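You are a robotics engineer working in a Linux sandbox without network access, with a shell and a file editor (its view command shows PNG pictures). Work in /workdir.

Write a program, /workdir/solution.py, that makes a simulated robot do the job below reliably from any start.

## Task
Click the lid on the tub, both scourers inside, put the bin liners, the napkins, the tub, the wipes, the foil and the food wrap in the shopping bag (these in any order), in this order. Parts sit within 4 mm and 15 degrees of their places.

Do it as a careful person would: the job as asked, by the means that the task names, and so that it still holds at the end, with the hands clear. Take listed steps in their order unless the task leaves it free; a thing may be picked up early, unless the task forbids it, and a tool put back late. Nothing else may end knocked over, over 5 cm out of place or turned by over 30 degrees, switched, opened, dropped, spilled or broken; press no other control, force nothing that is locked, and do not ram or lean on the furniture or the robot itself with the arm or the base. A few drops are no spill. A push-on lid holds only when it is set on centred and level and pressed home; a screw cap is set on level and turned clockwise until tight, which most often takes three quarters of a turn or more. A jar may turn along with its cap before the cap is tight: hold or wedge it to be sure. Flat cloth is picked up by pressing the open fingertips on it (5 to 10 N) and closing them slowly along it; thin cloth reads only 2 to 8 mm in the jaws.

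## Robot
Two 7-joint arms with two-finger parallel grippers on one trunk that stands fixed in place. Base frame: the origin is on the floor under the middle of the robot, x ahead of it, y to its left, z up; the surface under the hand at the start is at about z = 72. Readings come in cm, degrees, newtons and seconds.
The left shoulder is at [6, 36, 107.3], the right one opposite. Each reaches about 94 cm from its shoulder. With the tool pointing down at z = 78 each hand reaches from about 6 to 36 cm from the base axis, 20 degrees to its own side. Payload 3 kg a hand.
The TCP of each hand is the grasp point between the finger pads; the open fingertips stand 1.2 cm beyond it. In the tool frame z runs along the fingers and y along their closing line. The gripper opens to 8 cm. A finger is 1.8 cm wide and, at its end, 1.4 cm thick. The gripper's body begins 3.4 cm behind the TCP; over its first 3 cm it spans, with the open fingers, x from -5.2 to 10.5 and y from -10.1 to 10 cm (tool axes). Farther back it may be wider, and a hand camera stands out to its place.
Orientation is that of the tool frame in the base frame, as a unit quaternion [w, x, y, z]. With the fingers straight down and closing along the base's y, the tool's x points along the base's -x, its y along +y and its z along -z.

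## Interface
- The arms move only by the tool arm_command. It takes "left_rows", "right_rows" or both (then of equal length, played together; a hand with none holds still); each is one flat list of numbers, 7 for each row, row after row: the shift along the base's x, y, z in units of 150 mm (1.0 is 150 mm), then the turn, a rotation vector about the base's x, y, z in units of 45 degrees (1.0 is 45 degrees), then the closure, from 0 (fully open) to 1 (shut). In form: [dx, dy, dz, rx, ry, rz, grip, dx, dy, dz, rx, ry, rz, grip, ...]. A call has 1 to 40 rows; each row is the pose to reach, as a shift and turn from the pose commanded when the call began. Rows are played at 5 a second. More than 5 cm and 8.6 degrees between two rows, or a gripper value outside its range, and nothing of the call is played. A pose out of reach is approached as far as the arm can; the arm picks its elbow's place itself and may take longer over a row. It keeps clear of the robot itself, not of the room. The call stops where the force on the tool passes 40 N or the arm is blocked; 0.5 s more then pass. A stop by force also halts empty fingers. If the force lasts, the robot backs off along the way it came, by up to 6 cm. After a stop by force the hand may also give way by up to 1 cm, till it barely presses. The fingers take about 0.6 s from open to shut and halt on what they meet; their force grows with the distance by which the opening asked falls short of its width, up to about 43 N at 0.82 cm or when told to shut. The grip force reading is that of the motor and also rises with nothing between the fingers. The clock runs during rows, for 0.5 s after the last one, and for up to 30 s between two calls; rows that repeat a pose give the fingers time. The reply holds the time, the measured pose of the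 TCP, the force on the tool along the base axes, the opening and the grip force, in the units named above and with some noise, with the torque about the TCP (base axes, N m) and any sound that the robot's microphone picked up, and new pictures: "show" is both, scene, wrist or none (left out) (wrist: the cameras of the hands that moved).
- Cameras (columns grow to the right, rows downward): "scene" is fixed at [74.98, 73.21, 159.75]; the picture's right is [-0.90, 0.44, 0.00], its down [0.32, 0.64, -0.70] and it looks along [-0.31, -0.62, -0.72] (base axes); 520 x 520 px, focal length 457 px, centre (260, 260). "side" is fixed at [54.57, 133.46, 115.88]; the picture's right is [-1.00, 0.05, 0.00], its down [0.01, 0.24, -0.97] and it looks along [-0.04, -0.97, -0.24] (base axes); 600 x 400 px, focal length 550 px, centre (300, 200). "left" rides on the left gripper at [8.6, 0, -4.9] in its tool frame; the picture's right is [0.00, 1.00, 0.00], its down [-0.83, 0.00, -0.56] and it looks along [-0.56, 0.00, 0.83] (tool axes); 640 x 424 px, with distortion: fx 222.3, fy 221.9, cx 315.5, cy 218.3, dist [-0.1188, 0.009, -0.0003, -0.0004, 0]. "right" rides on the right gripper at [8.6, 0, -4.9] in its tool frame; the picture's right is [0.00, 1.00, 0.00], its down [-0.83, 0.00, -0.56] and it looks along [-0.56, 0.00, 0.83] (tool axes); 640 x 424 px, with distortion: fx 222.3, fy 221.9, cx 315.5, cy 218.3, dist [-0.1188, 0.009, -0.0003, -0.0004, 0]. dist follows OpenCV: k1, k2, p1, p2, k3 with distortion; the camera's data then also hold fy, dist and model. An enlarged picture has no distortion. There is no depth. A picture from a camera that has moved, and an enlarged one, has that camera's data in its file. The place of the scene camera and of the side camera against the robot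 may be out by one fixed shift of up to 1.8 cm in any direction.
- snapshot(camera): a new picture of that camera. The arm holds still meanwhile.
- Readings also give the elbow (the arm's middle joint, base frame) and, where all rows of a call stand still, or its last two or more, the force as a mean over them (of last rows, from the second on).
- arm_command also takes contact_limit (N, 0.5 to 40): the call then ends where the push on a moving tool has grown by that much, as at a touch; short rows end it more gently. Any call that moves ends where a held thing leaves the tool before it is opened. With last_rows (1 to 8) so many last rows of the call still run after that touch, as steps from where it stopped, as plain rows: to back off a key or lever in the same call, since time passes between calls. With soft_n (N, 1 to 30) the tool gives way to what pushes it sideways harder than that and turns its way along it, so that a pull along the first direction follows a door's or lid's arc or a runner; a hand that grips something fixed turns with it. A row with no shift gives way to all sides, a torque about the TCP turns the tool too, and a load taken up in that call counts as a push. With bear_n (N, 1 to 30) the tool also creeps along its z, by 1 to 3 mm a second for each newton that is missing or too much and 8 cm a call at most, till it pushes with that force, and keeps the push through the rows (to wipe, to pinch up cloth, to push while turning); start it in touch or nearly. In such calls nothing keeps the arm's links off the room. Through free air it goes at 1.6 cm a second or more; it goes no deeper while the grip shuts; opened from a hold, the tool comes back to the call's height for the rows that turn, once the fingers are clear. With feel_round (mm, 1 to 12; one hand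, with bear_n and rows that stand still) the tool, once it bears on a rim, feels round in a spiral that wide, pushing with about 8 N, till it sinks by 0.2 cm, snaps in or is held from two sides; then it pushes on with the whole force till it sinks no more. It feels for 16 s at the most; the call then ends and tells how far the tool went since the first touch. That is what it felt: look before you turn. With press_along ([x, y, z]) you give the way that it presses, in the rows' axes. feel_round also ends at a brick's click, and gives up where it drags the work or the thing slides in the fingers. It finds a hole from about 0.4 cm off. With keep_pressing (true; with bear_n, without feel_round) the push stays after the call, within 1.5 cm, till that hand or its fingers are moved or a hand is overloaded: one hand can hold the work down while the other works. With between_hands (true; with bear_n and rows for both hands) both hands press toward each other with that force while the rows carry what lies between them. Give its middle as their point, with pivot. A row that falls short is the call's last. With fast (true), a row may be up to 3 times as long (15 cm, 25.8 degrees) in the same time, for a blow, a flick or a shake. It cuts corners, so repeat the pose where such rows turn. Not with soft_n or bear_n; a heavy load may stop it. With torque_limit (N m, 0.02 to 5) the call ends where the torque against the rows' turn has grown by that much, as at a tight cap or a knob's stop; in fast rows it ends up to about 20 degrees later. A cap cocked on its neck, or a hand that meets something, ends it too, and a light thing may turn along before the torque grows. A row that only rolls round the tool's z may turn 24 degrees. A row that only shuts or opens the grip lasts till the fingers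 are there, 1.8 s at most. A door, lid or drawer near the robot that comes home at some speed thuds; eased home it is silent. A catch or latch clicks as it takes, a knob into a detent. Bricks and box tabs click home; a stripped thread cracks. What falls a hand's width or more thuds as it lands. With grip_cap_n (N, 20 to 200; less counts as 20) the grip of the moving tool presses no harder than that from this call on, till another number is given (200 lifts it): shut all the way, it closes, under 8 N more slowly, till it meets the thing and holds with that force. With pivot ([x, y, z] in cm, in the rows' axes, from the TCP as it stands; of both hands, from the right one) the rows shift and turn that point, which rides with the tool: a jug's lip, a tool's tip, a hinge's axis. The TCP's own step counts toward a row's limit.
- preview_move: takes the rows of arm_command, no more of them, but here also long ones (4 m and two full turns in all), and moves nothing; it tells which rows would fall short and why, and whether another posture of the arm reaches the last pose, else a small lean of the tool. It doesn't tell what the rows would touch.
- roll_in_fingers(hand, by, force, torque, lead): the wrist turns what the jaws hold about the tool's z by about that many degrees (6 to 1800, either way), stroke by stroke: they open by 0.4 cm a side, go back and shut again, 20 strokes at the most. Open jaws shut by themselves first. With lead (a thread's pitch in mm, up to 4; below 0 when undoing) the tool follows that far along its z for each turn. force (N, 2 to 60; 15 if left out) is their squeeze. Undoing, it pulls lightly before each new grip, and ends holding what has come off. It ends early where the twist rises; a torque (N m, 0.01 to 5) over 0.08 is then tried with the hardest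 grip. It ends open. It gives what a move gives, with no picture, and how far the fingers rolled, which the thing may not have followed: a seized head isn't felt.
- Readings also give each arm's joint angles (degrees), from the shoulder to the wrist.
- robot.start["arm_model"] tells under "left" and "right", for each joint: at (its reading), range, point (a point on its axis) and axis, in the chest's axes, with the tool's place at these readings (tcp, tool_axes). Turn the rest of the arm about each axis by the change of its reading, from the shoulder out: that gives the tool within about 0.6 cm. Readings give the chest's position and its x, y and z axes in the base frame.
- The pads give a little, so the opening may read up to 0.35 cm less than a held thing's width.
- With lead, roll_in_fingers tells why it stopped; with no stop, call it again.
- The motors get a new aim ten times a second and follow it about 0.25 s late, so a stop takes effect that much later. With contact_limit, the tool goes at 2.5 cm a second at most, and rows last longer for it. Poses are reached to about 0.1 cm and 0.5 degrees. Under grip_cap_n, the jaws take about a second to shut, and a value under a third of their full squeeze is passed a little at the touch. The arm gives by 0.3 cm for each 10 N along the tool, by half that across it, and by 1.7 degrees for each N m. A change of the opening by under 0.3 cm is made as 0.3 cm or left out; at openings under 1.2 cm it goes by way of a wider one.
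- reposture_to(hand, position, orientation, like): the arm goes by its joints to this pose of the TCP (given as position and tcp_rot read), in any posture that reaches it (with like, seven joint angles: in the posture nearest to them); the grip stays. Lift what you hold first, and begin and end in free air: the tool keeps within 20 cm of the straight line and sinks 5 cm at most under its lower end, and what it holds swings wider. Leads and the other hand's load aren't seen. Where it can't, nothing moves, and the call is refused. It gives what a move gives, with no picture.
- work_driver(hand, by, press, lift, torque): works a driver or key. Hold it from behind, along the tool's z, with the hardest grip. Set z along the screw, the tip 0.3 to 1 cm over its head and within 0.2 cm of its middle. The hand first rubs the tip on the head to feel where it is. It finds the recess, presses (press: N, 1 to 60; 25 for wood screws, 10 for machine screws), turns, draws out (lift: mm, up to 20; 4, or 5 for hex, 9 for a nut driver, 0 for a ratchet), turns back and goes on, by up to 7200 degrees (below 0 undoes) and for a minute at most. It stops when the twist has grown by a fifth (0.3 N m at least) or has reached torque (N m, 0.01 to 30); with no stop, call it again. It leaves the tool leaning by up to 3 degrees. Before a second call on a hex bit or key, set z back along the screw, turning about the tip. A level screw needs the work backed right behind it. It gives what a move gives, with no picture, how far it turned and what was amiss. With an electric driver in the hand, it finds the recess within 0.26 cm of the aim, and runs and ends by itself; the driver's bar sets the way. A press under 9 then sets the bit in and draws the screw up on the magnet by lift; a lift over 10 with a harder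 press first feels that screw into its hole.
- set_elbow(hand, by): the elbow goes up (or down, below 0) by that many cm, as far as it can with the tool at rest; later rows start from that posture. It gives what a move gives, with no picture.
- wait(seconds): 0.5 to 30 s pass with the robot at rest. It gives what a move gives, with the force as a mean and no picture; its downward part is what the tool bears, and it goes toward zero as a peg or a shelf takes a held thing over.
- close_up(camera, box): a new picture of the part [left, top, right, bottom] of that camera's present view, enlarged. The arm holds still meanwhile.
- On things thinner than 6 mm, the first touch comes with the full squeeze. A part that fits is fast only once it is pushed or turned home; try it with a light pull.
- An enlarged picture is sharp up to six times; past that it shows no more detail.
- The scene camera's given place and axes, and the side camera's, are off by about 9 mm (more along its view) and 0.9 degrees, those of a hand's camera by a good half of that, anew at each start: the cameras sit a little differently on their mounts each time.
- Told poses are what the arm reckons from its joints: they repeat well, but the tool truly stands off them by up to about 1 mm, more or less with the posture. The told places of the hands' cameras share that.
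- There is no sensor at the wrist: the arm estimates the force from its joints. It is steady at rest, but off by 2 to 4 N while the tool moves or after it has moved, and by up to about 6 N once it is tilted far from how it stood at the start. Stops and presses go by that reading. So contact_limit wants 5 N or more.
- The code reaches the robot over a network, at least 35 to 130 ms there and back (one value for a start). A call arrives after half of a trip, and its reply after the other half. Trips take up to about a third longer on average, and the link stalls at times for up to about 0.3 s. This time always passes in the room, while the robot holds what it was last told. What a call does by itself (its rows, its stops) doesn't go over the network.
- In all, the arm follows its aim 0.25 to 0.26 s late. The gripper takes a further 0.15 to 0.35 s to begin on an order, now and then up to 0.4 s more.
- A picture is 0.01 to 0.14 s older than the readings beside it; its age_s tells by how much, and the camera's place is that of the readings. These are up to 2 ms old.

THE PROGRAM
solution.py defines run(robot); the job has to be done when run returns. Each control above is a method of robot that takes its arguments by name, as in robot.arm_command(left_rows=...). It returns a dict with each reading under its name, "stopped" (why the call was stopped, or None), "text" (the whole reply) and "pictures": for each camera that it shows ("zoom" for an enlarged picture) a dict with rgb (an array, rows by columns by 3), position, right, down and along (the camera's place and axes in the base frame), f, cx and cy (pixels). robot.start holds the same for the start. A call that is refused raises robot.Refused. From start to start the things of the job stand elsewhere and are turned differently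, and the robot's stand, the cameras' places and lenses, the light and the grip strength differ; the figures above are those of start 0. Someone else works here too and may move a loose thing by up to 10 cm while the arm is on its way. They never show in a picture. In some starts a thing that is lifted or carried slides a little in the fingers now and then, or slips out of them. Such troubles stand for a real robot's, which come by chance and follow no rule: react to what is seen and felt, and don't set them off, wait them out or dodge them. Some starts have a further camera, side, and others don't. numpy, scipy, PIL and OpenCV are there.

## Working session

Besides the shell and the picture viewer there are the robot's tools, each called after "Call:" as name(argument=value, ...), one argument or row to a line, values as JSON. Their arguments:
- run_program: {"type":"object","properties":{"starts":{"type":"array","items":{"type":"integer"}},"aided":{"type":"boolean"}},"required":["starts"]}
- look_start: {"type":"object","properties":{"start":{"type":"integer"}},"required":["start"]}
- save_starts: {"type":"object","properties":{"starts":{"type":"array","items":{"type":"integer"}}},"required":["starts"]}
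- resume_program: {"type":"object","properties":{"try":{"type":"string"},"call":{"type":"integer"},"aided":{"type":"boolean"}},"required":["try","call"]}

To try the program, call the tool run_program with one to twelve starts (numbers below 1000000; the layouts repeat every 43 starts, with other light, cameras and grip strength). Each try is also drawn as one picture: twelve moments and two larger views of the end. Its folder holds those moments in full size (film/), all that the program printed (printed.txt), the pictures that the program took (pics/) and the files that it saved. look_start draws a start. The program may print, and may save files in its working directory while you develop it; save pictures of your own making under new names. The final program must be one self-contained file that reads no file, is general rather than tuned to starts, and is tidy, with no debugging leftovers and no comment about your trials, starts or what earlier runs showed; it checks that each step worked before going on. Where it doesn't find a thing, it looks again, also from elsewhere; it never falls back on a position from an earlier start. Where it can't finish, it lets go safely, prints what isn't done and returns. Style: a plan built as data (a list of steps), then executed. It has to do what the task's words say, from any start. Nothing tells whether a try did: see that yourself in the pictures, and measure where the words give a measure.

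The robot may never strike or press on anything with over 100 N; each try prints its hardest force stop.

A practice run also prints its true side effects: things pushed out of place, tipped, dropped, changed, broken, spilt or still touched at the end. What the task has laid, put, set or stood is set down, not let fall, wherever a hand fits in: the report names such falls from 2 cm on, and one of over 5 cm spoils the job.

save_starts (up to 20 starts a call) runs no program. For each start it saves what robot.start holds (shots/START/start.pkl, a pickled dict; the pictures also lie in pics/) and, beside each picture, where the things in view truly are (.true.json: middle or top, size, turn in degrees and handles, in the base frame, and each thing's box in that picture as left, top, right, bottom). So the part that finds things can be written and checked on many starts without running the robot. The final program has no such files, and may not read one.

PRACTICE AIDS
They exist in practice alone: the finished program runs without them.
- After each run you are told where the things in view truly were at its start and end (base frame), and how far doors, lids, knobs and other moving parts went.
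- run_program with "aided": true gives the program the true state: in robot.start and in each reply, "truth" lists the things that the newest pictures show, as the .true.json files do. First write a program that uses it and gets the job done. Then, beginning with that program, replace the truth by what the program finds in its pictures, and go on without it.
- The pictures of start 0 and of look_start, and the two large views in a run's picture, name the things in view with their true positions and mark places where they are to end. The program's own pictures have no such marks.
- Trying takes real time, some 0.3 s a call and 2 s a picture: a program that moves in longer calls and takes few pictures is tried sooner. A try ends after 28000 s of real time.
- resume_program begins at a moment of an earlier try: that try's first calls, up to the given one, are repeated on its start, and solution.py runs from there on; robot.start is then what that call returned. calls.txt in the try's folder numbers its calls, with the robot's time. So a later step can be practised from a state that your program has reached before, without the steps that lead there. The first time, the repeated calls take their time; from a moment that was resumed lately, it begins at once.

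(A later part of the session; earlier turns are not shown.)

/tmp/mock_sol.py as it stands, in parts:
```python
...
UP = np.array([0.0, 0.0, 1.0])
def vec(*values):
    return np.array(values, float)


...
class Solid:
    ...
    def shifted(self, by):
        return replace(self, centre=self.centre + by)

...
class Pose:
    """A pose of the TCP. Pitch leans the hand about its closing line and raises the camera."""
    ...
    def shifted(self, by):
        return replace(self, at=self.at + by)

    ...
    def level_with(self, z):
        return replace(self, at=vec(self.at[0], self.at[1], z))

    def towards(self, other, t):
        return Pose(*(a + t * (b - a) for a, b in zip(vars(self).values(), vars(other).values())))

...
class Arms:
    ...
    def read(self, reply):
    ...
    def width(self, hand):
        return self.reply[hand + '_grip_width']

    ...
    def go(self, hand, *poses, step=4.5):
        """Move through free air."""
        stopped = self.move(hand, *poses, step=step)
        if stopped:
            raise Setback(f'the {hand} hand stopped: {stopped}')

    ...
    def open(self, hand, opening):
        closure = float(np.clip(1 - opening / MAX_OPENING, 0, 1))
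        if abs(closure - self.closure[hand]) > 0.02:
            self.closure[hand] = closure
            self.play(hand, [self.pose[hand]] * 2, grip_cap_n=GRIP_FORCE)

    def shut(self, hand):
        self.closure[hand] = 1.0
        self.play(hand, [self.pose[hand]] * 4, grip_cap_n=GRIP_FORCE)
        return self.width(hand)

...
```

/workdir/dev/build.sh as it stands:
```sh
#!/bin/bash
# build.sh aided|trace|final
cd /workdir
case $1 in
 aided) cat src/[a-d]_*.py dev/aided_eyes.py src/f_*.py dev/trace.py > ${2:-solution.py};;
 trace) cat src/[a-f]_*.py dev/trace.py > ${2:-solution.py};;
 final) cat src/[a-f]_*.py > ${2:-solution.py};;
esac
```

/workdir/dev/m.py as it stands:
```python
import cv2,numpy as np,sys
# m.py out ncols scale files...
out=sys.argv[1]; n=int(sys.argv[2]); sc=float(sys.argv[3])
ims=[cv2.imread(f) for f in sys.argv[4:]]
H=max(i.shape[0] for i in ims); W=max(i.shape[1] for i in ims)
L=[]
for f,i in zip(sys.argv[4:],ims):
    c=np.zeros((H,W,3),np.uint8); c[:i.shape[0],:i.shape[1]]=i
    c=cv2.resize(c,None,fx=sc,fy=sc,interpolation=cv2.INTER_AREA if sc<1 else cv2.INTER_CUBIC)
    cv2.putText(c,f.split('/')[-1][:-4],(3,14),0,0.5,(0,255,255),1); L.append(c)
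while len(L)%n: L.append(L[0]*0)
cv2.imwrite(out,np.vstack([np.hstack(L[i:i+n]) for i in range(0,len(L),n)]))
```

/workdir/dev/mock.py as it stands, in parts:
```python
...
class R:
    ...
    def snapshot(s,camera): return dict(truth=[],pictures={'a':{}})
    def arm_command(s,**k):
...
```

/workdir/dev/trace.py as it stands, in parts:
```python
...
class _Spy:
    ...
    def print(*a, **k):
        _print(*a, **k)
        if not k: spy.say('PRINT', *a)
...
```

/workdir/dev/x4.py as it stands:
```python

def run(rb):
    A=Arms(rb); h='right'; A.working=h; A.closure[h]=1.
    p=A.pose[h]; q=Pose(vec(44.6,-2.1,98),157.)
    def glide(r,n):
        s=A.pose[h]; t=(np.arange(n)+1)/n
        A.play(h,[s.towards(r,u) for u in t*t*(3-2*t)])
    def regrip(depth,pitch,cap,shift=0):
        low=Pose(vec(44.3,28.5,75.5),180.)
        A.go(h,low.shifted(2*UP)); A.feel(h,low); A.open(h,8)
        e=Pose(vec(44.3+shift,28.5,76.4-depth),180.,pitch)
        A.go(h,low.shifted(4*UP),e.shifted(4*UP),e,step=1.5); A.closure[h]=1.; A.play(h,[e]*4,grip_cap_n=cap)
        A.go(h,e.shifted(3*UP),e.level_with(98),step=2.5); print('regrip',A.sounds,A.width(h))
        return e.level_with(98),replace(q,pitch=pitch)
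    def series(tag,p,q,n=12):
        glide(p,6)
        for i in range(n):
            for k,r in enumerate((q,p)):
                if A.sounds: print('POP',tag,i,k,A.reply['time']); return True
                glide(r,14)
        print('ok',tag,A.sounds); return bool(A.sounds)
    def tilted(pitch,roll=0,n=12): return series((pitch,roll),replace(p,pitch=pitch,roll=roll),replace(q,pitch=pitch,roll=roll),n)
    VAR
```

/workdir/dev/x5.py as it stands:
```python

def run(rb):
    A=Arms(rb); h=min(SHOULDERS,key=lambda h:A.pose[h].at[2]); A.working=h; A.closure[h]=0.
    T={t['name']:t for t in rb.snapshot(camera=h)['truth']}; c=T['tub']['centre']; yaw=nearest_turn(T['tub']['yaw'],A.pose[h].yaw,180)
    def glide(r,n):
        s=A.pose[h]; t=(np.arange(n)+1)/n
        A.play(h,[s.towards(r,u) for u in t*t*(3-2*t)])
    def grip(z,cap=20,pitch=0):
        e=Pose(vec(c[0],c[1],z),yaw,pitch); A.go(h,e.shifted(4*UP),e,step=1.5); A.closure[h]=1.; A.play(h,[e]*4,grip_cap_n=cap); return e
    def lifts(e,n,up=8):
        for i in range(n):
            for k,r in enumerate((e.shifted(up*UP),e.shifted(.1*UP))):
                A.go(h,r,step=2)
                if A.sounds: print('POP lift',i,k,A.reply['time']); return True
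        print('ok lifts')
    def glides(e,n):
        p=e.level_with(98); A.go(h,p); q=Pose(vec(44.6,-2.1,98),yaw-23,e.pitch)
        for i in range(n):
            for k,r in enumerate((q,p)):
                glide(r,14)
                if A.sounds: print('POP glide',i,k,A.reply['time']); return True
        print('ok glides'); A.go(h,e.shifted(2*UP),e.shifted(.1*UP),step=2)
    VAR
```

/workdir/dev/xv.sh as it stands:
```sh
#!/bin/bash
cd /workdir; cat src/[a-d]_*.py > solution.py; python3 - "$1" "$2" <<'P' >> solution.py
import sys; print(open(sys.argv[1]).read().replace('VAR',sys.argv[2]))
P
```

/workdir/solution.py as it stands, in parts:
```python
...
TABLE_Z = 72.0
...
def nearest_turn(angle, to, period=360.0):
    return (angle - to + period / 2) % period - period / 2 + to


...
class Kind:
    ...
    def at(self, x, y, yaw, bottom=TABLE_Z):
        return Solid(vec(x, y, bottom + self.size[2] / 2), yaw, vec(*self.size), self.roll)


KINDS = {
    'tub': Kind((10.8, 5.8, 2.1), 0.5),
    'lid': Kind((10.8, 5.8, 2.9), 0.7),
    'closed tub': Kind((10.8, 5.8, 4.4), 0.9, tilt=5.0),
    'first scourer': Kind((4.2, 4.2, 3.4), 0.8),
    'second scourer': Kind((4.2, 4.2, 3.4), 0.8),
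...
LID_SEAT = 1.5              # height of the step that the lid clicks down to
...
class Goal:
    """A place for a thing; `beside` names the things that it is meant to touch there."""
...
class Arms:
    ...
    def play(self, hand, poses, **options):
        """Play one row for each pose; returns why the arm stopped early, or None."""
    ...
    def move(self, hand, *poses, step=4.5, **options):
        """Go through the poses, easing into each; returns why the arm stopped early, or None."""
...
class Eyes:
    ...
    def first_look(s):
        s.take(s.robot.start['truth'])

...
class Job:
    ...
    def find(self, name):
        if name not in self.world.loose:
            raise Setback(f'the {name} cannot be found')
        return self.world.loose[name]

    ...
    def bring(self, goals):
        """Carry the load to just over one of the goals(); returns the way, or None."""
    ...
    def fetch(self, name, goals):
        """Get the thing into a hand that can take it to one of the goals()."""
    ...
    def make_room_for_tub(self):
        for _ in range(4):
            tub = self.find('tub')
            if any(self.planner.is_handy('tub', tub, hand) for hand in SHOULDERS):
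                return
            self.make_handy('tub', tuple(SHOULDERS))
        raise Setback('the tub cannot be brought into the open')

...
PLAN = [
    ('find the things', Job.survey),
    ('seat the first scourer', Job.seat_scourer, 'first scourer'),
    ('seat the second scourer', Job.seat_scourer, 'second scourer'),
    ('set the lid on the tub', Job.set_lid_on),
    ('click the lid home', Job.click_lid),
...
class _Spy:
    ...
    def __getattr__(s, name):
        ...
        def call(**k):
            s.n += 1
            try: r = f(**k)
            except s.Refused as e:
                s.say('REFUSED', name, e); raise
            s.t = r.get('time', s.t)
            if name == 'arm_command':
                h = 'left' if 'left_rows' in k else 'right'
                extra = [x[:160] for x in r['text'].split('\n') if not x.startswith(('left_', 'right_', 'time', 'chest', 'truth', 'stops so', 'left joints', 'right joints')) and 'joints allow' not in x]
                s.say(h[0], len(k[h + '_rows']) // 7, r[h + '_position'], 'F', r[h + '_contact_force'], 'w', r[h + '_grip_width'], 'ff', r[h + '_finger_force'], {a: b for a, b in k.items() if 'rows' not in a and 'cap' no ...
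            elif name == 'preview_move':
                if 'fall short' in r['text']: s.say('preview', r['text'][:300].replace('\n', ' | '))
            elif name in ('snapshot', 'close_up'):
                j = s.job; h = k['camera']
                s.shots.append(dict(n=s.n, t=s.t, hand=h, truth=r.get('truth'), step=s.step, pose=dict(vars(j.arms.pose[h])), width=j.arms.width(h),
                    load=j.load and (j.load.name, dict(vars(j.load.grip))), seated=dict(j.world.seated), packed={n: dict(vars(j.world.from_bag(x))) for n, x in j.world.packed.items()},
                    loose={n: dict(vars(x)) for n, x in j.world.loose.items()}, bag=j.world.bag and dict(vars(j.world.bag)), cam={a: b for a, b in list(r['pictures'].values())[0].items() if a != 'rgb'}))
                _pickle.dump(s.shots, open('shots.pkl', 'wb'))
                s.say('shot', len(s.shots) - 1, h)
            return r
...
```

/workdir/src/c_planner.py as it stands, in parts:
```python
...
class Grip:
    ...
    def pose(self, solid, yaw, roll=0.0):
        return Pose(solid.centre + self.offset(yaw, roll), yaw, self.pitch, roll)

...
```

```bash
cd /workdir && python3 - <<'E'
s=open('dev/x4.py').read()
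s=s.replace("    VAR\n",'''    low=Pose(vec(44.3,28.5,75.54),180.)
    def cycle(tag,ups,n=8,pre=None):
        for i in range(n):
            e=A.pose[h]; A.go(h,e.level_with(77),step=2); s0=list(A.sounds)
            A.go(h,low.shifted(.7*UP),step=1); A.go(h,low,step=.3); A.open(h,6.6); A.shut(h)
            if A.sounds: print('POP down',tag,i,s0); return True
            for k,(z,t,st) in enumerate(ups):
                A.go(h,replace(low.shifted(z*UP),pitch=t),step=st)
                if A.sounds: print('POP',tag,i,k,[(t['centre'],t.get('tilt')) for t in rb.snapshot(camera=h)['truth'] if t['name'][:3] in('tub','ste')]); return True
        print('ok',tag)
    VAR
''')
open('dev/x4.py','w').write(s)
E
dev/xv.sh dev/x4.py 'cycle("tilt",[(.8,5,2),(3.6,5,2),(7.2,5,2)],12)'
```

```text
(no output)
```

Call:
resume_program(
  try="014_start8",
  call=211,
  aided=true,
)

```text
start 8: the program ran to its end; ended at 306 s after 9 calls; force stops 0; side effects: wool lid is still touched; picture: runs/030_start8/film.png
truly, at the start (base frame, cm): tub middle [43.8, 28.5, 73.0], turned -180.0 degrees; steel scourer middle [61.2, 23.3, 73.7], turned 29.0 degrees; steel scourer middle [33.4, 42.9, 73.7], turned -146.0 degrees; tub lid middle [50.0, 41.0, 73.4], turned -89.0 degrees; bin liners middle [63.7, 40.8, 74.6], turned -56.0 degrees; shopping bag middle [47.4, 1.0, 79.2]; napkins middle [73.8, -14.0, 74.1], turned 51.0 degrees; wipes middle [55.9, -36.6, 73.6], turned -34.0 degrees; foil middle [36.2, -40.2, 74.1], turned -85.0 degrees; food wrap middle [43.9, -29.5, 74.1], turned -177.0 degrees
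truly, at the end (base frame, cm): tub middle [44.5, 28.5, 73.0], turned -178.0 degrees; steel scourer middle [46.7, 28.6, 74.5], turned 90.0 degrees; steel scourer middle [42.2, 28.4, 74.6], turned 141.0 degrees; tub lid middle [44.4, 28.5, 82.1], turned -180.0 degrees; shopping bag middle [47.3, 1.2, 78.0]; napkins middle [73.8, -14.0, 74.1], turned 51.0 degrees; wipes middle [55.9, -36.6, 73.6], turned -34.0 degrees; foil middle [46.8, 1.8, 74.3], turned -145.0 degrees; food wrap middle [47.3, -5.3, 74.1], turned -52.0 degrees
POP tilt 0 2 [([44.5, 28.5, 73.0], 0), ([46.7, 28.6, 74.5], 90), ([42.2, 28.4, 74.6], 73), ([44.4, 28.5, 82.1], 5)]
```

```bash
cd /workdir && dev/xv.sh dev/x4.py 'for i in range(8):
        A.play(h,[p.shifted(14*UP),p.shifted(14*UP),p,p,p.shifted(14*UP),p],fast=True)
        print(i,A.sounds,A.reply["stopped"],[(t["centre"],t.get("yaw"),t.get("tilt")) for t in rb.snapshot(camera=h)["truth"] if t["name"][:3] in("ste",)] if i%3==0 or A.sounds else "")
        if A.sounds: return
    cycle("level",[(.8,0,2),(3.6,0,2),(7.2,0,2)],12)'
```

```text
(no output)
```

Call:
resume_program(
  try="014_start8",
  call=211,
  aided=true,
)

```text
start 8: the program ran to its end; ended at 330 s after 20 calls; force stops 0; side effects: wool lid is still touched; picture: runs/031_start8/film.png
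truly, at the start (base frame, cm): tub middle [43.8, 28.5, 73.0], turned -180.0 degrees; steel scourer middle [61.2, 23.3, 73.7], turned 29.0 degrees; steel scourer middle [33.4, 42.9, 73.7], turned -146.0 degrees; tub lid middle [50.0, 41.0, 73.4], turned -89.0 degrees; bin liners middle [63.7, 40.8, 74.6], turned -56.0 degrees; shopping bag middle [47.4, 1.0, 79.2]; napkins middle [73.8, -14.0, 74.1], turned 51.0 degrees; wipes middle [55.9, -36.6, 73.6], turned -34.0 degrees; foil middle [36.2, -40.2, 74.1], turned -85.0 degrees; food wrap middle [43.9, -29.5, 74.1], turned -177.0 degrees
truly, at the end (base frame, cm): tub middle [44.4, 28.6, 73.0], turned 179.0 degrees; steel scourer middle [46.8, 28.6, 74.5], turned 119.0 degrees; steel scourer middle [42.1, 28.7, 74.1], turned -138.0 degrees; tub lid middle [44.4, 28.4, 82.1], turned 180.0 degrees; shopping bag middle [47.3, 1.2, 78.0]; napkins middle [73.8, -14.0, 74.1], turned 51.0 degrees; wipes middle [55.9, -36.6, 73.6], turned -34.0 degrees; foil middle [46.8, 1.8, 74.3], turned -145.0 degrees; food wrap middle [47.3, -5.3, 74.1], turned -52.0 degrees
0 [] None [([46.8, 28.5, 96.6], 120.0, 0), ([41.9, 28.7, 96.6], -146.0, 0)]
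1 [] None 
2 [] None 
3 [] None [([46.8, 28.3, 96.6], 123.0, 0), ([41.8, 28.4, 96.6], -146.0, 0)]
4 [] None 
5 [] None 
6 [] None [([46.8, 28.5, 96.6], 125.0, 0), ([41.9, 28.5, 96.6], -146.0, 0)]
7 [] None 
POP level 0 2 [([44.4, 28.6, 73.0], 0), ([46.8, 28.6, 74.5], 31), ([42.0, 28.7, 74.1], 2), ([44.4, 28.4, 82.1], 0)]
```

```bash
cd /workdir && dev/xv.sh dev/x5.py 'for i in range(14):
        e=grip(75.5 if i%2 else 74.3)
        for k,z in enumerate((.8,3.6,7.2,3,.1)):
            A.go(h,e.shifted(z*UP),step=2)
            if A.sounds: print("POP",i,k); return
        A.open(h,8)
    print("ok")'
```

```text
(no output)
```

Call:
resume_program(
  try="011_start8",
  call=38,
  aided=true,
)

```text
start 8: the program crashed; ended at 155 s after 82 calls; force stops 1, the hardest at 40 N; side effects: wool lid is still touched; picture: runs/032_start8/film.png
truly, at the start (base frame, cm): tub middle [43.8, 28.5, 73.0], turned -180.0 degrees; steel scourer middle [61.2, 23.3, 73.7], turned 29.0 degrees; steel scourer middle [33.4, 42.9, 73.7], turned -146.0 degrees; tub lid middle [50.0, 41.0, 73.4], turned -89.0 degrees; bin liners middle [63.7, 40.8, 74.6], turned -56.0 degrees; shopping bag middle [47.4, 1.0, 79.2]; napkins middle [73.8, -14.0, 74.1], turned 51.0 degrees; wipes middle [55.9, -36.6, 73.6], turned -34.0 degrees; foil middle [36.2, -40.2, 74.1], turned -85.0 degrees; food wrap middle [43.9, -29.5, 74.1], turned -177.0 degrees
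truly, at the end (base frame, cm): tub middle [43.2, 27.4, 73.1], turned -180.0 degrees; steel scourer middle [61.2, 23.3, 73.7], turned 29.0 degrees; steel scourer middle [33.4, 42.9, 73.7], turned -146.0 degrees; tub lid middle [43.2, 27.3, 74.9], turned 0.0 degrees; bin liners middle [63.7, 40.8, 74.6], turned -56.0 degrees; shopping bag middle [47.4, 1.0, 79.2]; napkins middle [73.8, -14.0, 74.1], turned 51.0 degrees; wipes middle [55.9, -36.6, 73.6], turned -34.0 degrees; foil middle [36.2, -40.2, 74.1], turned -85.0 degrees; food wrap middle [43.9, -29.5, 74.1], turned -177.0 degrees
Traceback (most recent call last):
  File "solution.py", line 842, in run
    e=grip(75.5 if i%2 else 74.3)
  File "solution.py", line 827, in grip
    e=Pose(vec(c[0],c[1],z),yaw,pitch); A.go(h,e.shifted(4*UP),e,step=1.5); A.closure[h]=1.; A.play(h,[e]*4,grip_cap_n=cap); return e
                                        ~~~~^^^^^^^^^^^^^^^^^^^^^^^^^^^^^^
  File "solution.py", line 780, in go
    raise Setback(f'the {hand} hand stopped: {stopped}')
<run_path>.Setback: the left hand stopped: stopped in row 7 (left hand): the force on the tool passed its limit at 40 N (the readings are from after the stop); the commanded pose is now the measured one
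```

```bash
cd /workdir && cat > dev/x6.py <<'E'

def x_cycles(self,n=10):
    A=self.arms; rb=A.robot; h=A.working
    for i in range(n):
        T={t['name']:t for t in rb.snapshot(camera=h)['truth']}; c=T['tub']['centre']
        e=Pose(vec(c[0],c[1],75.5),nearest_turn(T['tub']['yaw'],A.pose[h].yaw,180))
        A.go(h,e.shifted(3*UP),e,step=1.5); A.shut(h)
        for k,r in enumerate((e.shifted(3.6*UP),e.shifted(7.2*UP),e.shifted(vec(-4,3,9)),e.shifted(3*UP),e.shifted(.15*UP))):
            st=A.move(h,r,step=2)
            if 'pop' in A.sounds or st: print('POP',i,k,st and st[:60]); return
        A.open(h,8); A.go(h,e.shifted(4*UP))
    print('no pop')
def x_gentle(self):
    A=self.arms; rb=A.robot
    def seat():
        tub=self.find('tub'); return [Goal(KINDS['lid'].at(*tub.centre[:2],tub.yaw,TABLE_Z+LID_SEAT),beside=('tub',))]
    self.make_room_for_tub(); self.fetch('lid',seat); way=self.bring(seat); h=way.hand
    A.go(h,way.end.shifted(.8*UP),step=.5); A.closure[h]=1.; A.play(h,[A.pose[h]]*3,grip_cap_n=45)
    for i in range(22):
        A.read(rb.arm_command(**{h+'_rows':[0,0,-.1/15,0,0,0,1.]*2}))
        if A.sounds or A.reply[h+'_contact_force'][2]>36 or A.reply['stopped']: break
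    print('gentle',A.sounds,A.reply[h+'_contact_force']); A.open(h,8); A.go(h,way.hover); self.load=None
PLAN[0]=('s',lambda s:s.eyes.first_look())
TRIES=1
VAR
E
cat > dev/xa.sh <<'E'
#!/bin/bash
cd /workdir; dev/build.sh aided; python3 - "$1" "$2" <<'P' >> solution.py
import sys; print(open(sys.argv[1]).read().replace('VAR',sys.argv[2]))
P
E
chmod +x dev/xa.sh; dev/xa.sh dev/x6.py "PLAN[1:]=PLAN[3:5]+[('c',x_cycles)]"
```

```text
(no output)
```

Call:
run_program(
  starts=[8,1,2],
  aided=true,
)

```text
start 8: the program ran to its end; ended at 35 s after 32 calls; force stops 0; side effects: none; picture: runs/033_start8/film.png
truly, at the start (base frame, cm): tub middle [43.8, 28.5, 73.0], turned -180.0 degrees; steel scourer middle [61.2, 23.3, 73.7], turned 29.0 degrees; steel scourer middle [33.4, 42.9, 73.7], turned -146.0 degrees; tub lid middle [50.0, 41.0, 73.4], turned -89.0 degrees; bin liners middle [63.7, 40.8, 74.6], turned -56.0 degrees; shopping bag middle [47.4, 1.0, 79.2]; napkins middle [73.8, -14.0, 74.1], turned 51.0 degrees; wipes middle [55.9, -36.6, 73.6], turned -34.0 degrees; foil middle [36.2, -40.2, 74.1], turned -85.0 degrees; food wrap middle [43.9, -29.5, 74.1], turned -177.0 degrees
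truly, at the end (base frame, cm): tub middle [43.8, 28.5, 73.0], turned -180.0 degrees; steel scourer middle [61.2, 23.3, 73.7], turned 29.0 degrees; steel scourer middle [33.4, 42.9, 73.7], turned -146.0 degrees; tub lid middle [43.3, 28.2, 75.5], turned 0.0 degrees; bin liners middle [63.7, 40.8, 74.6], turned -56.0 degrees; shopping bag middle [47.4, 1.0, 79.2]; napkins middle [73.8, -14.0, 74.1], turned 51.0 degrees; wipes middle [55.9, -36.6, 73.6], turned -34.0 degrees; foil middle [36.2, -40.2, 74.1], turned -85.0 degrees; food wrap middle [43.9, -29.5, 74.1], turned -177.0 degrees
Setback: the tub is out of reach
Not done: click the lid home; c
end 34.7

start 1: the program ran to its end; ended at 190 s after 147 calls; force stops 0; side effects: none; picture: runs/033_start1/film.png
truly, at the start (base frame, cm): tub middle [35.7, 13.4, 73.0], turned -100.0 degrees; steel scourer middle [30.4, 26.6, 73.7], turned 105.0 degrees; steel scourer middle [66.6, -1.4, 73.7], turned 5.0 degrees; tub lid middle [42.1, 35.1, 73.4], turned -46.0 degrees; bin liners middle [55.2, 22.6, 74.6], turned 106.0 degrees; shopping bag middle [42.4, -14.0, 79.2]; napkins middle [60.9, -35.1, 74.1], turned 3.0 degrees; wipes middle [54.4, -56.8, 73.6], turned 76.0 degrees; foil middle [31.7, -43.5, 74.1], turned -88.0 degrees; food wrap middle [39.5, -47.6, 74.1], turned 171.0 degrees
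truly, at the end (base frame, cm): tub middle [37.7, 13.5, 73.0], turned -94.0 degrees; steel scourer middle [30.4, 26.6, 73.7], turned 105.0 degrees; steel scourer middle [66.6, -1.4, 73.7], turned 5.0 degrees; tub lid middle [37.7, 13.5, 74.9], turned -94.0 degrees; bin liners middle [55.2, 22.6, 74.6], turned 106.0 degrees; shopping bag middle [42.4, -14.0, 79.2]; napkins middle [60.9, -35.1, 74.1], turned 3.0 degrees; wipes middle [54.4, -56.8, 73.6], turned 76.0 degrees; foil middle [31.7, -43.5, 74.1], turned -88.0 degrees; food wrap middle [39.5, -47.6, 74.1], turned 171.0 degrees
latched -1 36 True
no pop
end 190.2

start 2: the program ran to its end; ended at 195 s after 147 calls; force stops 0; side effects: wool lid is still touched; picture: runs/033_start2/film.png
truly, at the start (base frame, cm): tub middle [70.4, 36.2, 73.0], turned 23.0 degrees; steel scourer middle [56.0, 52.4, 73.7], turned -117.0 degrees; steel scourer middle [53.5, 36.6, 73.7], turned -57.0 degrees; tub lid middle [73.3, 47.9, 73.4], turned -12.0 degrees; bin liners middle [88.9, 19.5, 74.6], turned 162.0 degrees; shopping bag middle [62.4, 6.0, 79.2]; napkins middle [85.3, -22.7, 74.1], turned 36.0 degrees; wipes middle [84.5, -34.5, 73.6], turned -95.0 degrees; foil middle [51.1, -26.3, 74.1], turned -80.0 degrees; food wrap middle [63.3, -21.7, 74.1], turned 176.0 degrees
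truly, at the end (base frame, cm): tub middle [69.1, 37.1, 77.2], turned 22.0 degrees; steel scourer middle [56.0, 52.4, 73.7], turned -117.0 degrees; steel scourer middle [53.5, 36.6, 73.7], turned -57.0 degrees; tub lid middle [69.1, 37.1, 79.0], turned 22.0 degrees; bin liners middle [88.9, 19.5, 74.6], turned 162.0 degrees; shopping bag middle [62.4, 6.0, 79.2]; napkins middle [85.3, -22.7, 74.1], turned 36.0 degrees; wipes middle [84.5, -34.5, 73.6], turned -95.0 degrees; foil middle [51.1, -26.3, 74.1], turned -80.0 degrees; food wrap middle [63.3, -21.7, 74.1], turned 176.0 degrees
latched -1 36 True
no pop
end 194.5
```

```bash
cd /workdir && tail -8 runs/033_start8/log.txt | cut -c1-250; dev/xv.sh dev/x4.py 'def rel():
        T=[t for t in rb.snapshot(camera=h)["truth"] if t["name"][:3] in("tub","ste")]; c=vec(*T[0]["centre"])
        print(round(A.pose[h].pitch),round(A.pose[h].roll),A.sounds,[(((t["centre"]-c)@A.pose[h].axes).round(2).tolist(),t.get("tilt")) for t in T[1:]])
    glide(replace(p,pitch=20),6); rel(); p=Pose(vec(55,-30,120),180.,20); glide(p,22); rel()
    for a in (-20,-50,-80,-100,-120):
        glide(replace(p,pitch=a),10); rel()'
```

```text
#27 t=31.6 preview left hand would fall short: row 2, 3, 4, 5, 6 (row 2: joint 6, 7 at its end (1 is at the shoulder); short by 4.6 cm and 56.0 degrees; another posture of the arm reaches the last pose)
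#28 t=31.6 preview right hand would fall short: row 1, 2, 3, 4 (row 1: the arm would meet the other arm; short by 21.5 cm and 0.0 degrees; no clear posture reaches the last pose from here)
#29 t=33.9 l 6 [43.41, 28.53, 96.47] F [-1.9, -3.1, 1.3] w 8.0 ff 0.0  left hand out of reach, approached as far as the arm can: row 6 (row 6: joint 5, 6 at its end (1 is at the shoulder); short by 1.5 cm and 0.0 degrees)
#30 t=34.7 l 11 [43.3, 28.74, 96.7] F [-1.0, -2.1, 0.2] w 8.0 ff 0.1  left hand out of reach, approached as far as the arm can: row 1 (row 1: joint 5, 6 at its end (1 is at the shoulder); short by 1.9 cm and 1.0 degrees)
#31 t=34.7 preview right hand would fall short: row 1, 2, 3, 4 (row 1: the arm would meet the other arm; short by 21.2 cm and 0.0 degrees; no clear posture reaches the last pose from here; it does with the tool turned by [21.0, 21.0, 0.0] degrees abo
#32 t=34.7 preview right hand would fall short: row 3, 4, 5, 6 (row 3: the arm would meet the other arm; short by 20.5 cm and 43.0 degrees; no clear posture reaches the last pose from here; it does with the tool turned by [30.0, 0.0, 0.0] degrees abo
#32 t=34.7 PRINT Setback: the tub is out of reach
#32 t=34.7 PRINT Not done: click the lid home; c
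```

Call:
resume_program(
  try="014_start8",
  call=211,
  aided=true,
)

```text
start 8: the program ran to its end; ended at 315 s after 14 calls; force stops 0; side effects: wool lid is still touched; picture: runs/034_start8/film.png
truly, at the start (base frame, cm): tub middle [43.8, 28.5, 73.0], turned -180.0 degrees; steel scourer middle [61.2, 23.3, 73.7], turned 29.0 degrees; steel scourer middle [33.4, 42.9, 73.7], turned -146.0 degrees; tub lid middle [50.0, 41.0, 73.4], turned -89.0 degrees; bin liners middle [63.7, 40.8, 74.6], turned -56.0 degrees; shopping bag middle [47.4, 1.0, 79.2]; napkins middle [73.8, -14.0, 74.1], turned 51.0 degrees; wipes middle [55.9, -36.6, 73.6], turned -34.0 degrees; foil middle [36.2, -40.2, 74.1], turned -85.0 degrees; food wrap middle [43.9, -29.5, 74.1], turned -177.0 degrees
truly, at the end (base frame, cm): tub middle [52.7, -30.0, 118.9], turned -33.0 degrees; steel scourer middle [53.4, -29.6, 116.1], turned 85.0 degrees; steel scourer middle [54.4, -30.3, 120.9], turned -68.0 degrees; tub lid middle [54.5, -29.8, 118.6], turned -33.0 degrees; shopping bag middle [47.3, 1.2, 78.0]; napkins middle [73.8, -14.0, 74.1], turned 51.0 degrees; wipes middle [55.9, -36.6, 73.6], turned -34.0 degrees; foil middle [46.8, 1.8, 74.3], turned -145.0 degrees; food wrap middle [47.3, -5.3, 74.1], turned -52.0 degrees
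20 0 [] [([2.31, 0.09, -1.07], 20), ([-2.6, -0.1, -1.05], 20), ([0.02, -0.01, -1.8], 20)]
20 0 [] [([2.31, 0.11, -1.07], 20), ([-2.6, -0.0, -1.05], 20), ([0.02, 0.0, -1.8], 20)]
-20 0 [] [([2.56, 0.1, -1.15], 20), ([-2.31, -0.11, -1.07], 20), ([-0.02, -0.01, -1.8], 20)]
-50 0 [] [([2.6, -0.0, -1.08], 50), ([-2.29, -0.1, -1.0], 50), ([-0.02, 0.0, -1.84], 50)]
-80 0 [] [([2.29, -0.52, -1.53], 68), ([-2.44, 0.41, -0.53], 68), ([-0.42, -0.11, -1.7], 68)]
-100 0 [] [([2.13, -0.38, -1.78], 80), ([-2.48, 0.3, -0.29], 80), ([-0.6, -0.19, -1.73], 80)]
-120 0 [] [([2.08, -0.41, -2.0], 104), ([-2.58, 0.31, -0.48], 104), ([-0.64, -0.2, -1.71], 101)]
```

```bash
cd /workdir && python3 - <<'E'
s=open('dev/x4.py').read()
s=s.replace("    VAR\n",'''    def tcycle(tilt,n=10,z=75.5):
        e=low; glide(replace(p,pitch=tilt),4)
        for i in range(n+1):
            dip=5.4*np.sin(np.radians(tilt))+.1
            t=replace(e,pitch=tilt)
            for k,r in enumerate((t.shifted(4*UP),t.shifted(dip*UP))):
                A.go(h,r,step=2)
                if A.sounds: print('POP down',tilt,i,k); return True
            A.open(h,7.5); A.go(h,e.shifted(5*UP))
            if A.sounds: print('POP release',tilt,i); return True
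            if i==n: break
            T=[t for t in rb.snapshot(camera=h)['truth'] if t['name']=='tub'][0]
            e=Pose(vec(*T['centre'][:2],z),nearest_turn(T['yaw'],180,180)); A.go(h,e.shifted(3*UP),e,step=1.5); A.shut(h)
            m=int(np.ceil(tilt/8)); 
            A.play(h,[replace(e,pitch=tilt*(j+1)/m).shifted(UP*(.2+dip)*(j+1)/m) for j in range(m)])
            if A.sounds: print('POP liftoff',tilt,i); return True
            t=replace(e,pitch=tilt)
            for k,r in enumerate((t.shifted(3.6*UP),t.shifted(7.2*UP),t.shifted(vec(-4,3,12)))):
                A.go(h,r,step=2)
                if A.sounds: print('POP up',tilt,i,k); return True
            e=replace(low,at=vec(44.3,28.5,z))
        print('ok',tilt)
    VAR
''')
open('dev/x4.py','w').write(s)
E
dev/xv.sh dev/x4.py 'tcycle(16,14)'
```

```text
(no output)
```

Call:
resume_program(
  try="014_start8",
  call=211,
  aided=true,
)

```text
start 8: the program ran to its end; ended at 511 s after 159 calls; force stops 0; side effects: wool lid is still touched; picture: runs/035_start8/film.png
truly, at the start (base frame, cm): tub middle [43.8, 28.5, 73.0], turned -180.0 degrees; steel scourer middle [61.2, 23.3, 73.7], turned 29.0 degrees; steel scourer middle [33.4, 42.9, 73.7], turned -146.0 degrees; tub lid middle [50.0, 41.0, 73.4], turned -89.0 degrees; bin liners middle [63.7, 40.8, 74.6], turned -56.0 degrees; shopping bag middle [47.4, 1.0, 79.2]; napkins middle [73.8, -14.0, 74.1], turned 51.0 degrees; wipes middle [55.9, -36.6, 73.6], turned -34.0 degrees; foil middle [36.2, -40.2, 74.1], turned -85.0 degrees; food wrap middle [43.9, -29.5, 74.1], turned -177.0 degrees
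truly, at the end (base frame, cm): tub middle [44.1, 27.7, 78.1], turned -180.0 degrees; steel scourer middle [46.4, 27.6, 79.1], turned 124.0 degrees; steel scourer middle [41.5, 27.6, 79.1], turned -146.0 degrees; tub lid middle [44.1, 27.7, 79.9], turned -179.0 degrees; shopping bag middle [47.3, 1.2, 78.0]; napkins middle [73.8, -14.0, 74.1], turned 51.0 degrees; wipes middle [55.9, -36.6, 73.6], turned -34.0 degrees; foil middle [46.8, 1.8, 74.3], turned -145.0 degrees; food wrap middle [47.3, -5.3, 74.1], turned -52.0 degrees
ok 16
```

```bash
cd /workdir && python3 -c "
from PIL import Image
im=Image.open('runs/035_start8/film.png'); im.crop((640,600,1280,1000)).save('/tmp/a.png')"; ls runs/035_start8/pics | head -30 | tr '\n' ' '; python3 dev/m.py /tmp/b.png 5 0.4 $(ls runs/035_start8/pics/*.png | tail -14)
```

```text
253_right.json 253_right.png 265_right.json 265_right.png 277_right.json 277_right.png 289_right.json 289_right.png 301_right.json 301_right.png 312_right.json 312_right.png 324_right.json 324_right.png 336_right.json 336_right.png 347_right.json 347_right.png 359_right.json 359_right.png 371_right.json 371_right.png 382_right.json 382_right.png 394_right.json 394_right.png 405_right.json 405_right.png 
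```

View /tmp/a.png

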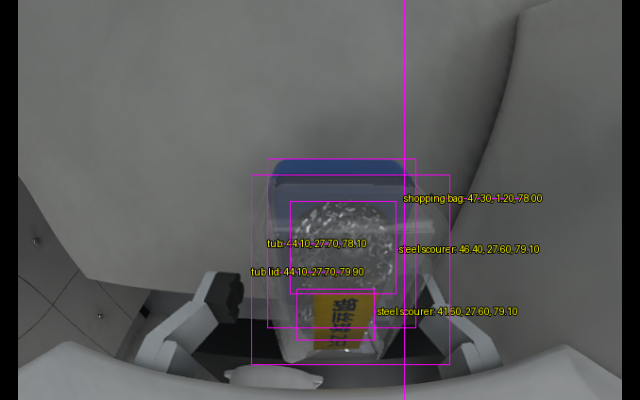

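View /tmp/b.png

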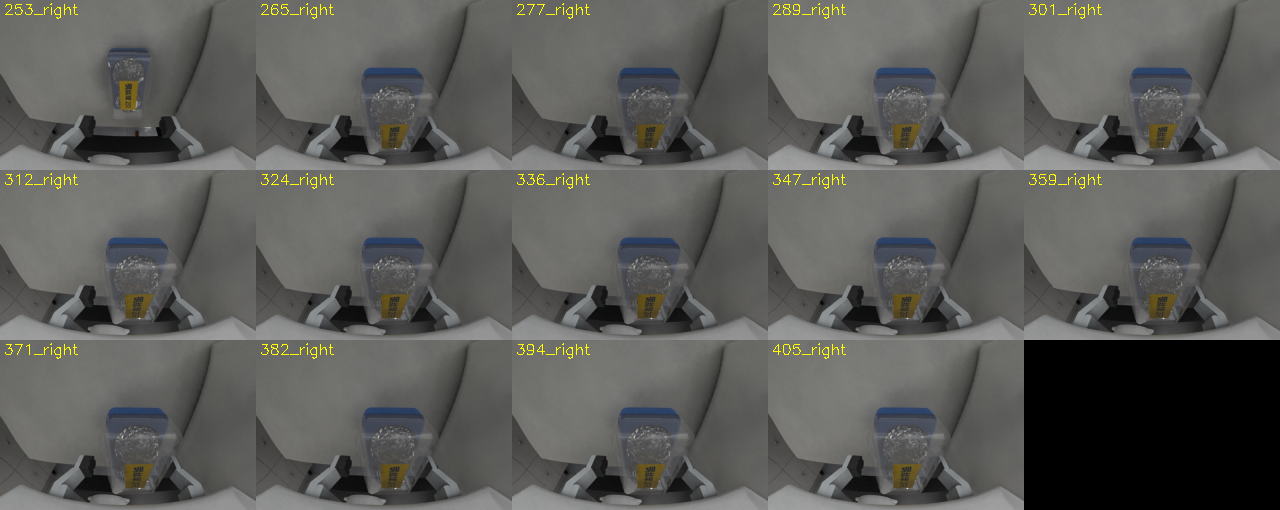

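```bash
cd /workdir && python3 - <<'E'
s=open('dev/x4.py').read()
s=s.replace("    VAR\n",'''    def putdown():
        e=A.pose[h]; z=Z[0]; A.go(h,Pose(vec(44.3,28.5,z+3),180.),step=2); A.go(h,Pose(vec(44.3,28.5,z+.7),180.),step=1); A.go(h,Pose(vec(44.3,28.5,z+.08),180.),step=.3); A.open(h,7)
    Z=[75.5]
    def pick(z,opening=None,cap=20):
        T=[t for t in rb.snapshot(camera=h)['truth'] if t['name']=='tub'][0]
        e=Pose(vec(*T['centre'][:2],z),nearest_turn(T['yaw'],180,180)); A.go(h,e,step=1); Z[0]=z
        A.closure[h]=1-opening/8 if opening else 1.; A.play(h,[e]*5,grip_cap_n=cap); return e
    def trial(z,opening,n=6):
        out=[]
        for i in range(n):
            putdown()
            if A.sounds: print('POP down',z,opening,i,out); return True
            e=pick(z,opening); out.append((A.width(h),A.reply[h+'_finger_force']))
            for k,r in enumerate((e.shifted(3.6*UP),e.shifted(7.2*UP),p,q,p,q,p)):
                st=A.move(h,r,step=2) if k<3 else glide(r,14)
                if A.sounds or st: print('POP',z,opening,i,k,st,out); return True
        print('ok',z,opening,out)
    VAR
''')
open('dev/x4.py','w').write(s)
E
dev/xv.sh dev/x4.py 'putdown()
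    for o in (5.8,5.77,5.74,5.7,5.6,5.5):
        pick(75.0,o); print(o,A.width(h),A.reply[h+"_finger_force"]); A.open(h,7)
    pick(75.0); trial(75.0,None)'
```

```text
(no output)
```

Call:
resume_program(
  try="014_start8",
  call=211,
  aided=true,
)

```text
start 8: the program ran to its end; ended at 337 s after 39 calls; force stops 0; side effects: wool lid is still touched; picture: runs/036_start8/film.png
truly, at the start (base frame, cm): tub middle [43.8, 28.5, 73.0], turned -180.0 degrees; steel scourer middle [61.2, 23.3, 73.7], turned 29.0 degrees; steel scourer middle [33.4, 42.9, 73.7], turned -146.0 degrees; tub lid middle [50.0, 41.0, 73.4], turned -89.0 degrees; bin liners middle [63.7, 40.8, 74.6], turned -56.0 degrees; shopping bag middle [47.4, 1.0, 79.2]; napkins middle [73.8, -14.0, 74.1], turned 51.0 degrees; wipes middle [55.9, -36.6, 73.6], turned -34.0 degrees; foil middle [36.2, -40.2, 74.1], turned -85.0 degrees; food wrap middle [43.9, -29.5, 74.1], turned -177.0 degrees
truly, at the end (base frame, cm): tub middle [44.1, 28.7, 73.0], turned 179.0 degrees; steel scourer middle [46.6, 28.7, 74.1], turned 124.0 degrees; steel scourer middle [41.6, 28.7, 74.2], turned -148.0 degrees; tub lid middle [44.1, 28.5, 78.5], turned -180.0 degrees; shopping bag middle [47.3, 1.2, 78.0]; napkins middle [73.8, -14.0, 74.1], turned 51.0 degrees; wipes middle [55.9, -36.6, 73.6], turned -34.0 degrees; foil middle [46.8, 1.8, 74.3], turned -145.0 degrees; food wrap middle [47.3, -5.3, 74.1], turned -52.0 degrees
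5.8 5.81 0.1
5.77 5.81 0.2
5.74 5.82 0.2
5.7 5.82 0.4
5.6 5.8 9.3
5.5 5.8 13.4
POP 75.0 None 0 0 None [(5.8, 19.6)]
```

```bash
cd /workdir && dev/xv.sh dev/x4.py 'trial(75.8,5.63)'
```

```text
(no output)
```

Call:
resume_program(
  try="014_start8",
  call=211,
  aided=true,
)

```text
start 8: the program ran to its end; ended at 340 s after 25 calls; force stops 0; side effects: wool lid is still touched; picture: runs/037_start8/film.png
truly, at the start (base frame, cm): tub middle [43.8, 28.5, 73.0], turned -180.0 degrees; steel scourer middle [61.2, 23.3, 73.7], turned 29.0 degrees; steel scourer middle [33.4, 42.9, 73.7], turned -146.0 degrees; tub lid middle [50.0, 41.0, 73.4], turned -89.0 degrees; bin liners middle [63.7, 40.8, 74.6], turned -56.0 degrees; shopping bag middle [47.4, 1.0, 79.2]; napkins middle [73.8, -14.0, 74.1], turned 51.0 degrees; wipes middle [55.9, -36.6, 73.6], turned -34.0 degrees; foil middle [36.2, -40.2, 74.1], turned -85.0 degrees; food wrap middle [43.9, -29.5, 74.1], turned -177.0 degrees
truly, at the end (base frame, cm): tub middle [44.8, -0.6, 77.4], turned 160.0 degrees; steel scourer middle [47.1, -1.5, 78.7], turned 103.0 degrees; steel scourer middle [42.6, 0.3, 78.8], turned -166.0 degrees; tub lid middle [44.7, -2.1, 97.0], turned 157.0 degrees; bin liners middle [44.5, 8.3, 74.6], turned -46.0 degrees; shopping bag middle [47.3, 1.2, 78.0]; napkins middle [73.8, -14.0, 74.1], turned 51.0 degrees; wipes middle [55.9, -36.6, 73.6], turned -34.0 degrees; foil middle [46.8, 1.9, 74.2], turned -144.0 degrees; food wrap middle [47.3, -5.3, 74.1], turned -52.0 degrees
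POP 75.8 5.63 1 3 None [(5.79, 9.1), (5.79, 6.5)]
```

```bash
cd /workdir && python3 - <<'E'
s=open('dev/x6.py').read()
s=s.replace("def x_gentle",'''def x_tilts(self,n=12,tilt=16):
    A=self.arms; rb=A.robot; h=A.working; e0=None
    for i in range(n):
        T={t['name']:t for t in rb.snapshot(camera=h)['truth']}; c=T['tub']['centre']
        if c[2]>73.3: print('STUCK',i); return
        e=Pose(vec(c[0],c[1],75.6),nearest_turn(T['tub']['yaw'],A.pose[h].yaw,180)); e0=e0 or e
        A.go(h,e.shifted(3*UP),e,step=1.5); A.shut(h); s=tilt*(-1)**i; t=replace(e,pitch=s); t0=replace(e0,pitch=s)
        dip=5.4*np.sin(np.radians(tilt))+.1
        st=A.play(h,[e.shifted(.7*UP),e.towards(t,.5).shifted(2*UP),t.shifted(3.5*UP),t.shifted(5*UP)])
        if 'pop' in A.sounds or st: print('POP liftoff',i,st and st[:60]); return
        for k,r in enumerate((t.shifted(7.2*UP),t.shifted(vec(-4,3,9)),t0.shifted(3*UP),t0.shifted(dip*UP))):
            st=A.move(h,r,step=2)
            if 'pop' in A.sounds or st: print('POP',i,k,st and st[:60]); return
        A.open(h,7); A.go(h,e0.shifted(5*UP)); A.open(h,8)
        if 'pop' in A.sounds: print('POP release',i); return
    print('no pop')
def x_gentle''')
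open('dev/x6.py','w').write(s)
E
dev/xa.sh dev/x6.py "PLAN[5:]=[('c',x_tilts)]"
```

```text
(no output)
```

Call:
run_program(
  starts=[8,1,2,3],
  aided=true,
)

```text
start 8: the program ran to its end; ended at 307 s after 237 calls; force stops 0; side effects: none; picture: runs/038_start8/film.png
truly, at the start (base frame, cm): tub middle [43.8, 28.5, 73.0], turned -180.0 degrees; steel scourer middle [61.2, 23.3, 73.7], turned 29.0 degrees; steel scourer middle [33.4, 42.9, 73.7], turned -146.0 degrees; tub lid middle [50.0, 41.0, 73.4], turned -89.0 degrees; bin liners middle [63.7, 40.8, 74.6], turned -56.0 degrees; shopping bag middle [47.4, 1.0, 79.2]; napkins middle [73.8, -14.0, 74.1], turned 51.0 degrees; wipes middle [55.9, -36.6, 73.6], turned -34.0 degrees; foil middle [36.2, -40.2, 74.1], turned -85.0 degrees; food wrap middle [43.9, -29.5, 74.1], turned -177.0 degrees
truly, at the end (base frame, cm): tub middle [45.3, 28.2, 73.0], turned -179.0 degrees; steel scourer middle [47.7, 28.2, 74.1], turned -55.0 degrees; steel scourer middle [42.9, 28.1, 74.1], turned -173.0 degrees; tub lid middle [45.3, 28.2, 74.9], turned 1.0 degrees; bin liners middle [63.7, 40.8, 74.6], turned -56.0 degrees; shopping bag middle [47.4, 1.0, 79.2]; napkins middle [73.8, -14.0, 74.1], turned 51.0 degrees; wipes middle [55.9, -36.6, 73.6], turned -34.0 degrees; foil middle [36.2, -40.2, 74.1], turned -85.0 degrees; food wrap middle [43.9, -29.5, 74.1], turned -177.0 degrees
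latched -1 36 True
no pop
end 307.1

start 1: the program ran to its end; ended at 311 s after 237 calls; force stops 0; side effects: none; picture: runs/038_start1/film.png
truly, at the start (base frame, cm): tub middle [35.7, 13.4, 73.0], turned -100.0 degrees; steel scourer middle [30.4, 26.6, 73.7], turned 105.0 degrees; steel scourer middle [66.6, -1.4, 73.7], turned 5.0 degrees; tub lid middle [42.1, 35.1, 73.4], turned -46.0 degrees; bin liners middle [55.2, 22.6, 74.6], turned 106.0 degrees; shopping bag middle [42.4, -14.0, 79.2]; napkins middle [60.9, -35.1, 74.1], turned 3.0 degrees; wipes middle [54.4, -56.8, 73.6], turned 76.0 degrees; foil middle [31.7, -43.5, 74.1], turned -88.0 degrees; food wrap middle [39.5, -47.6, 74.1], turned 171.0 degrees
truly, at the end (base frame, cm): tub middle [35.7, 13.2, 73.0], turned -99.0 degrees; steel scourer middle [36.1, 15.6, 74.1], turned -177.0 degrees; steel scourer middle [35.2, 10.9, 74.1], turned 1.0 degrees; tub lid middle [35.7, 13.2, 74.9], turned -99.0 degrees; bin liners middle [55.2, 22.6, 74.6], turned 106.0 degrees; shopping bag middle [42.4, -14.0, 79.2]; napkins middle [60.9, -35.1, 74.1], turned 3.0 degrees; wipes middle [54.4, -56.8, 73.6], turned 76.0 degrees; foil middle [31.7, -43.5, 74.1], turned -88.0 degrees; food wrap middle [39.5, -47.6, 74.1], turned 171.0 degrees
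latched -1 36 True
no pop
end 310.8

start 2: the program ran to its end; ended at 190 s after 149 calls; force stops 0; side effects: wool lid is still touched; picture: runs/038_start2/film.png
truly, at the start (base frame, cm): tub middle [70.4, 36.2, 73.0], turned 23.0 degrees; steel scourer middle [56.0, 52.4, 73.7], turned -117.0 degrees; steel scourer middle [53.5, 36.6, 73.7], turned -57.0 degrees; tub lid middle [73.3, 47.9, 73.4], turned -12.0 degrees; bin liners middle [88.9, 19.5, 74.6], turned 162.0 degrees; shopping bag middle [62.4, 6.0, 79.2]; napkins middle [85.3, -22.7, 74.1], turned 36.0 degrees; wipes middle [84.5, -34.5, 73.6], turned -95.0 degrees; foil middle [51.1, -26.3, 74.1], turned -80.0 degrees; food wrap middle [63.3, -21.7, 74.1], turned 176.0 degrees
truly, at the end (base frame, cm): tub middle [69.2, 36.9, 78.2], turned 23.0 degrees; steel scourer middle [67.0, 36.0, 79.2], turned -97.0 degrees; steel scourer middle [71.6, 37.9, 79.2], turned -57.0 degrees; tub lid middle [69.2, 36.9, 80.0], turned 23.0 degrees; bin liners middle [88.9, 19.5, 74.6], turned 162.0 degrees; shopping bag middle [62.4, 6.0, 79.2]; napkins middle [85.3, -22.7, 74.1], turned 36.0 degrees; wipes middle [84.5, -34.5, 73.6], turned -95.0 degrees; foil middle [51.1, -26.3, 74.1], turned -80.0 degrees; food wrap middle [63.3, -21.7, 74.1], turned 176.0 degrees
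latched -1 36 True
STUCK 5
end 190.2

start 3: the program ran to its end; ended at 292 s after 225 calls; force stops 0; side effects: none; picture: runs/038_start3/film.png
truly, at the start (base frame, cm): tub middle [54.2, 21.0, 73.0], turned -43.0 degrees; steel scourer middle [55.7, 37.4, 73.7], turned 162.0 degrees; steel scourer middle [78.1, 24.3, 73.7], turned 59.0 degrees; tub lid middle [39.7, 34.4, 73.4], turned -147.0 degrees; bin liners middle [71.6, 6.5, 74.6], turned -115.0 degrees; shopping bag middle [47.4, -9.0, 79.2]; napkins middle [64.8, -20.5, 74.1], turned -85.0 degrees; wipes middle [69.2, -47.8, 73.6], turned 65.0 degrees; foil middle [37.1, -40.0, 74.1], turned -81.0 degrees; food wrap middle [46.1, -36.2, 74.1], turned -180.0 degrees
truly, at the end (base frame, cm): tub middle [54.4, 21.1, 73.0], turned -43.0 degrees; steel scourer middle [52.5, 22.9, 74.1], turned 125.0 degrees; steel scourer middle [56.1, 19.5, 74.1], turned 13.0 degrees; tub lid middle [54.4, 21.1, 74.9], turned 137.0 degrees; bin liners middle [71.6, 6.5, 74.6], turned -115.0 degrees; shopping bag middle [47.4, -9.0, 79.2]; napkins middle [64.8, -20.5, 74.1], turned -85.0 degrees; wipes middle [69.2, -47.8, 73.6], turned 65.0 degrees; foil middle [37.1, -40.0, 74.1], turned -81.0 degrees; food wrap middle [46.1, -36.2, 74.1], turned -180.0 degrees
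latched -1 36 True
no pop
end 292.0
```

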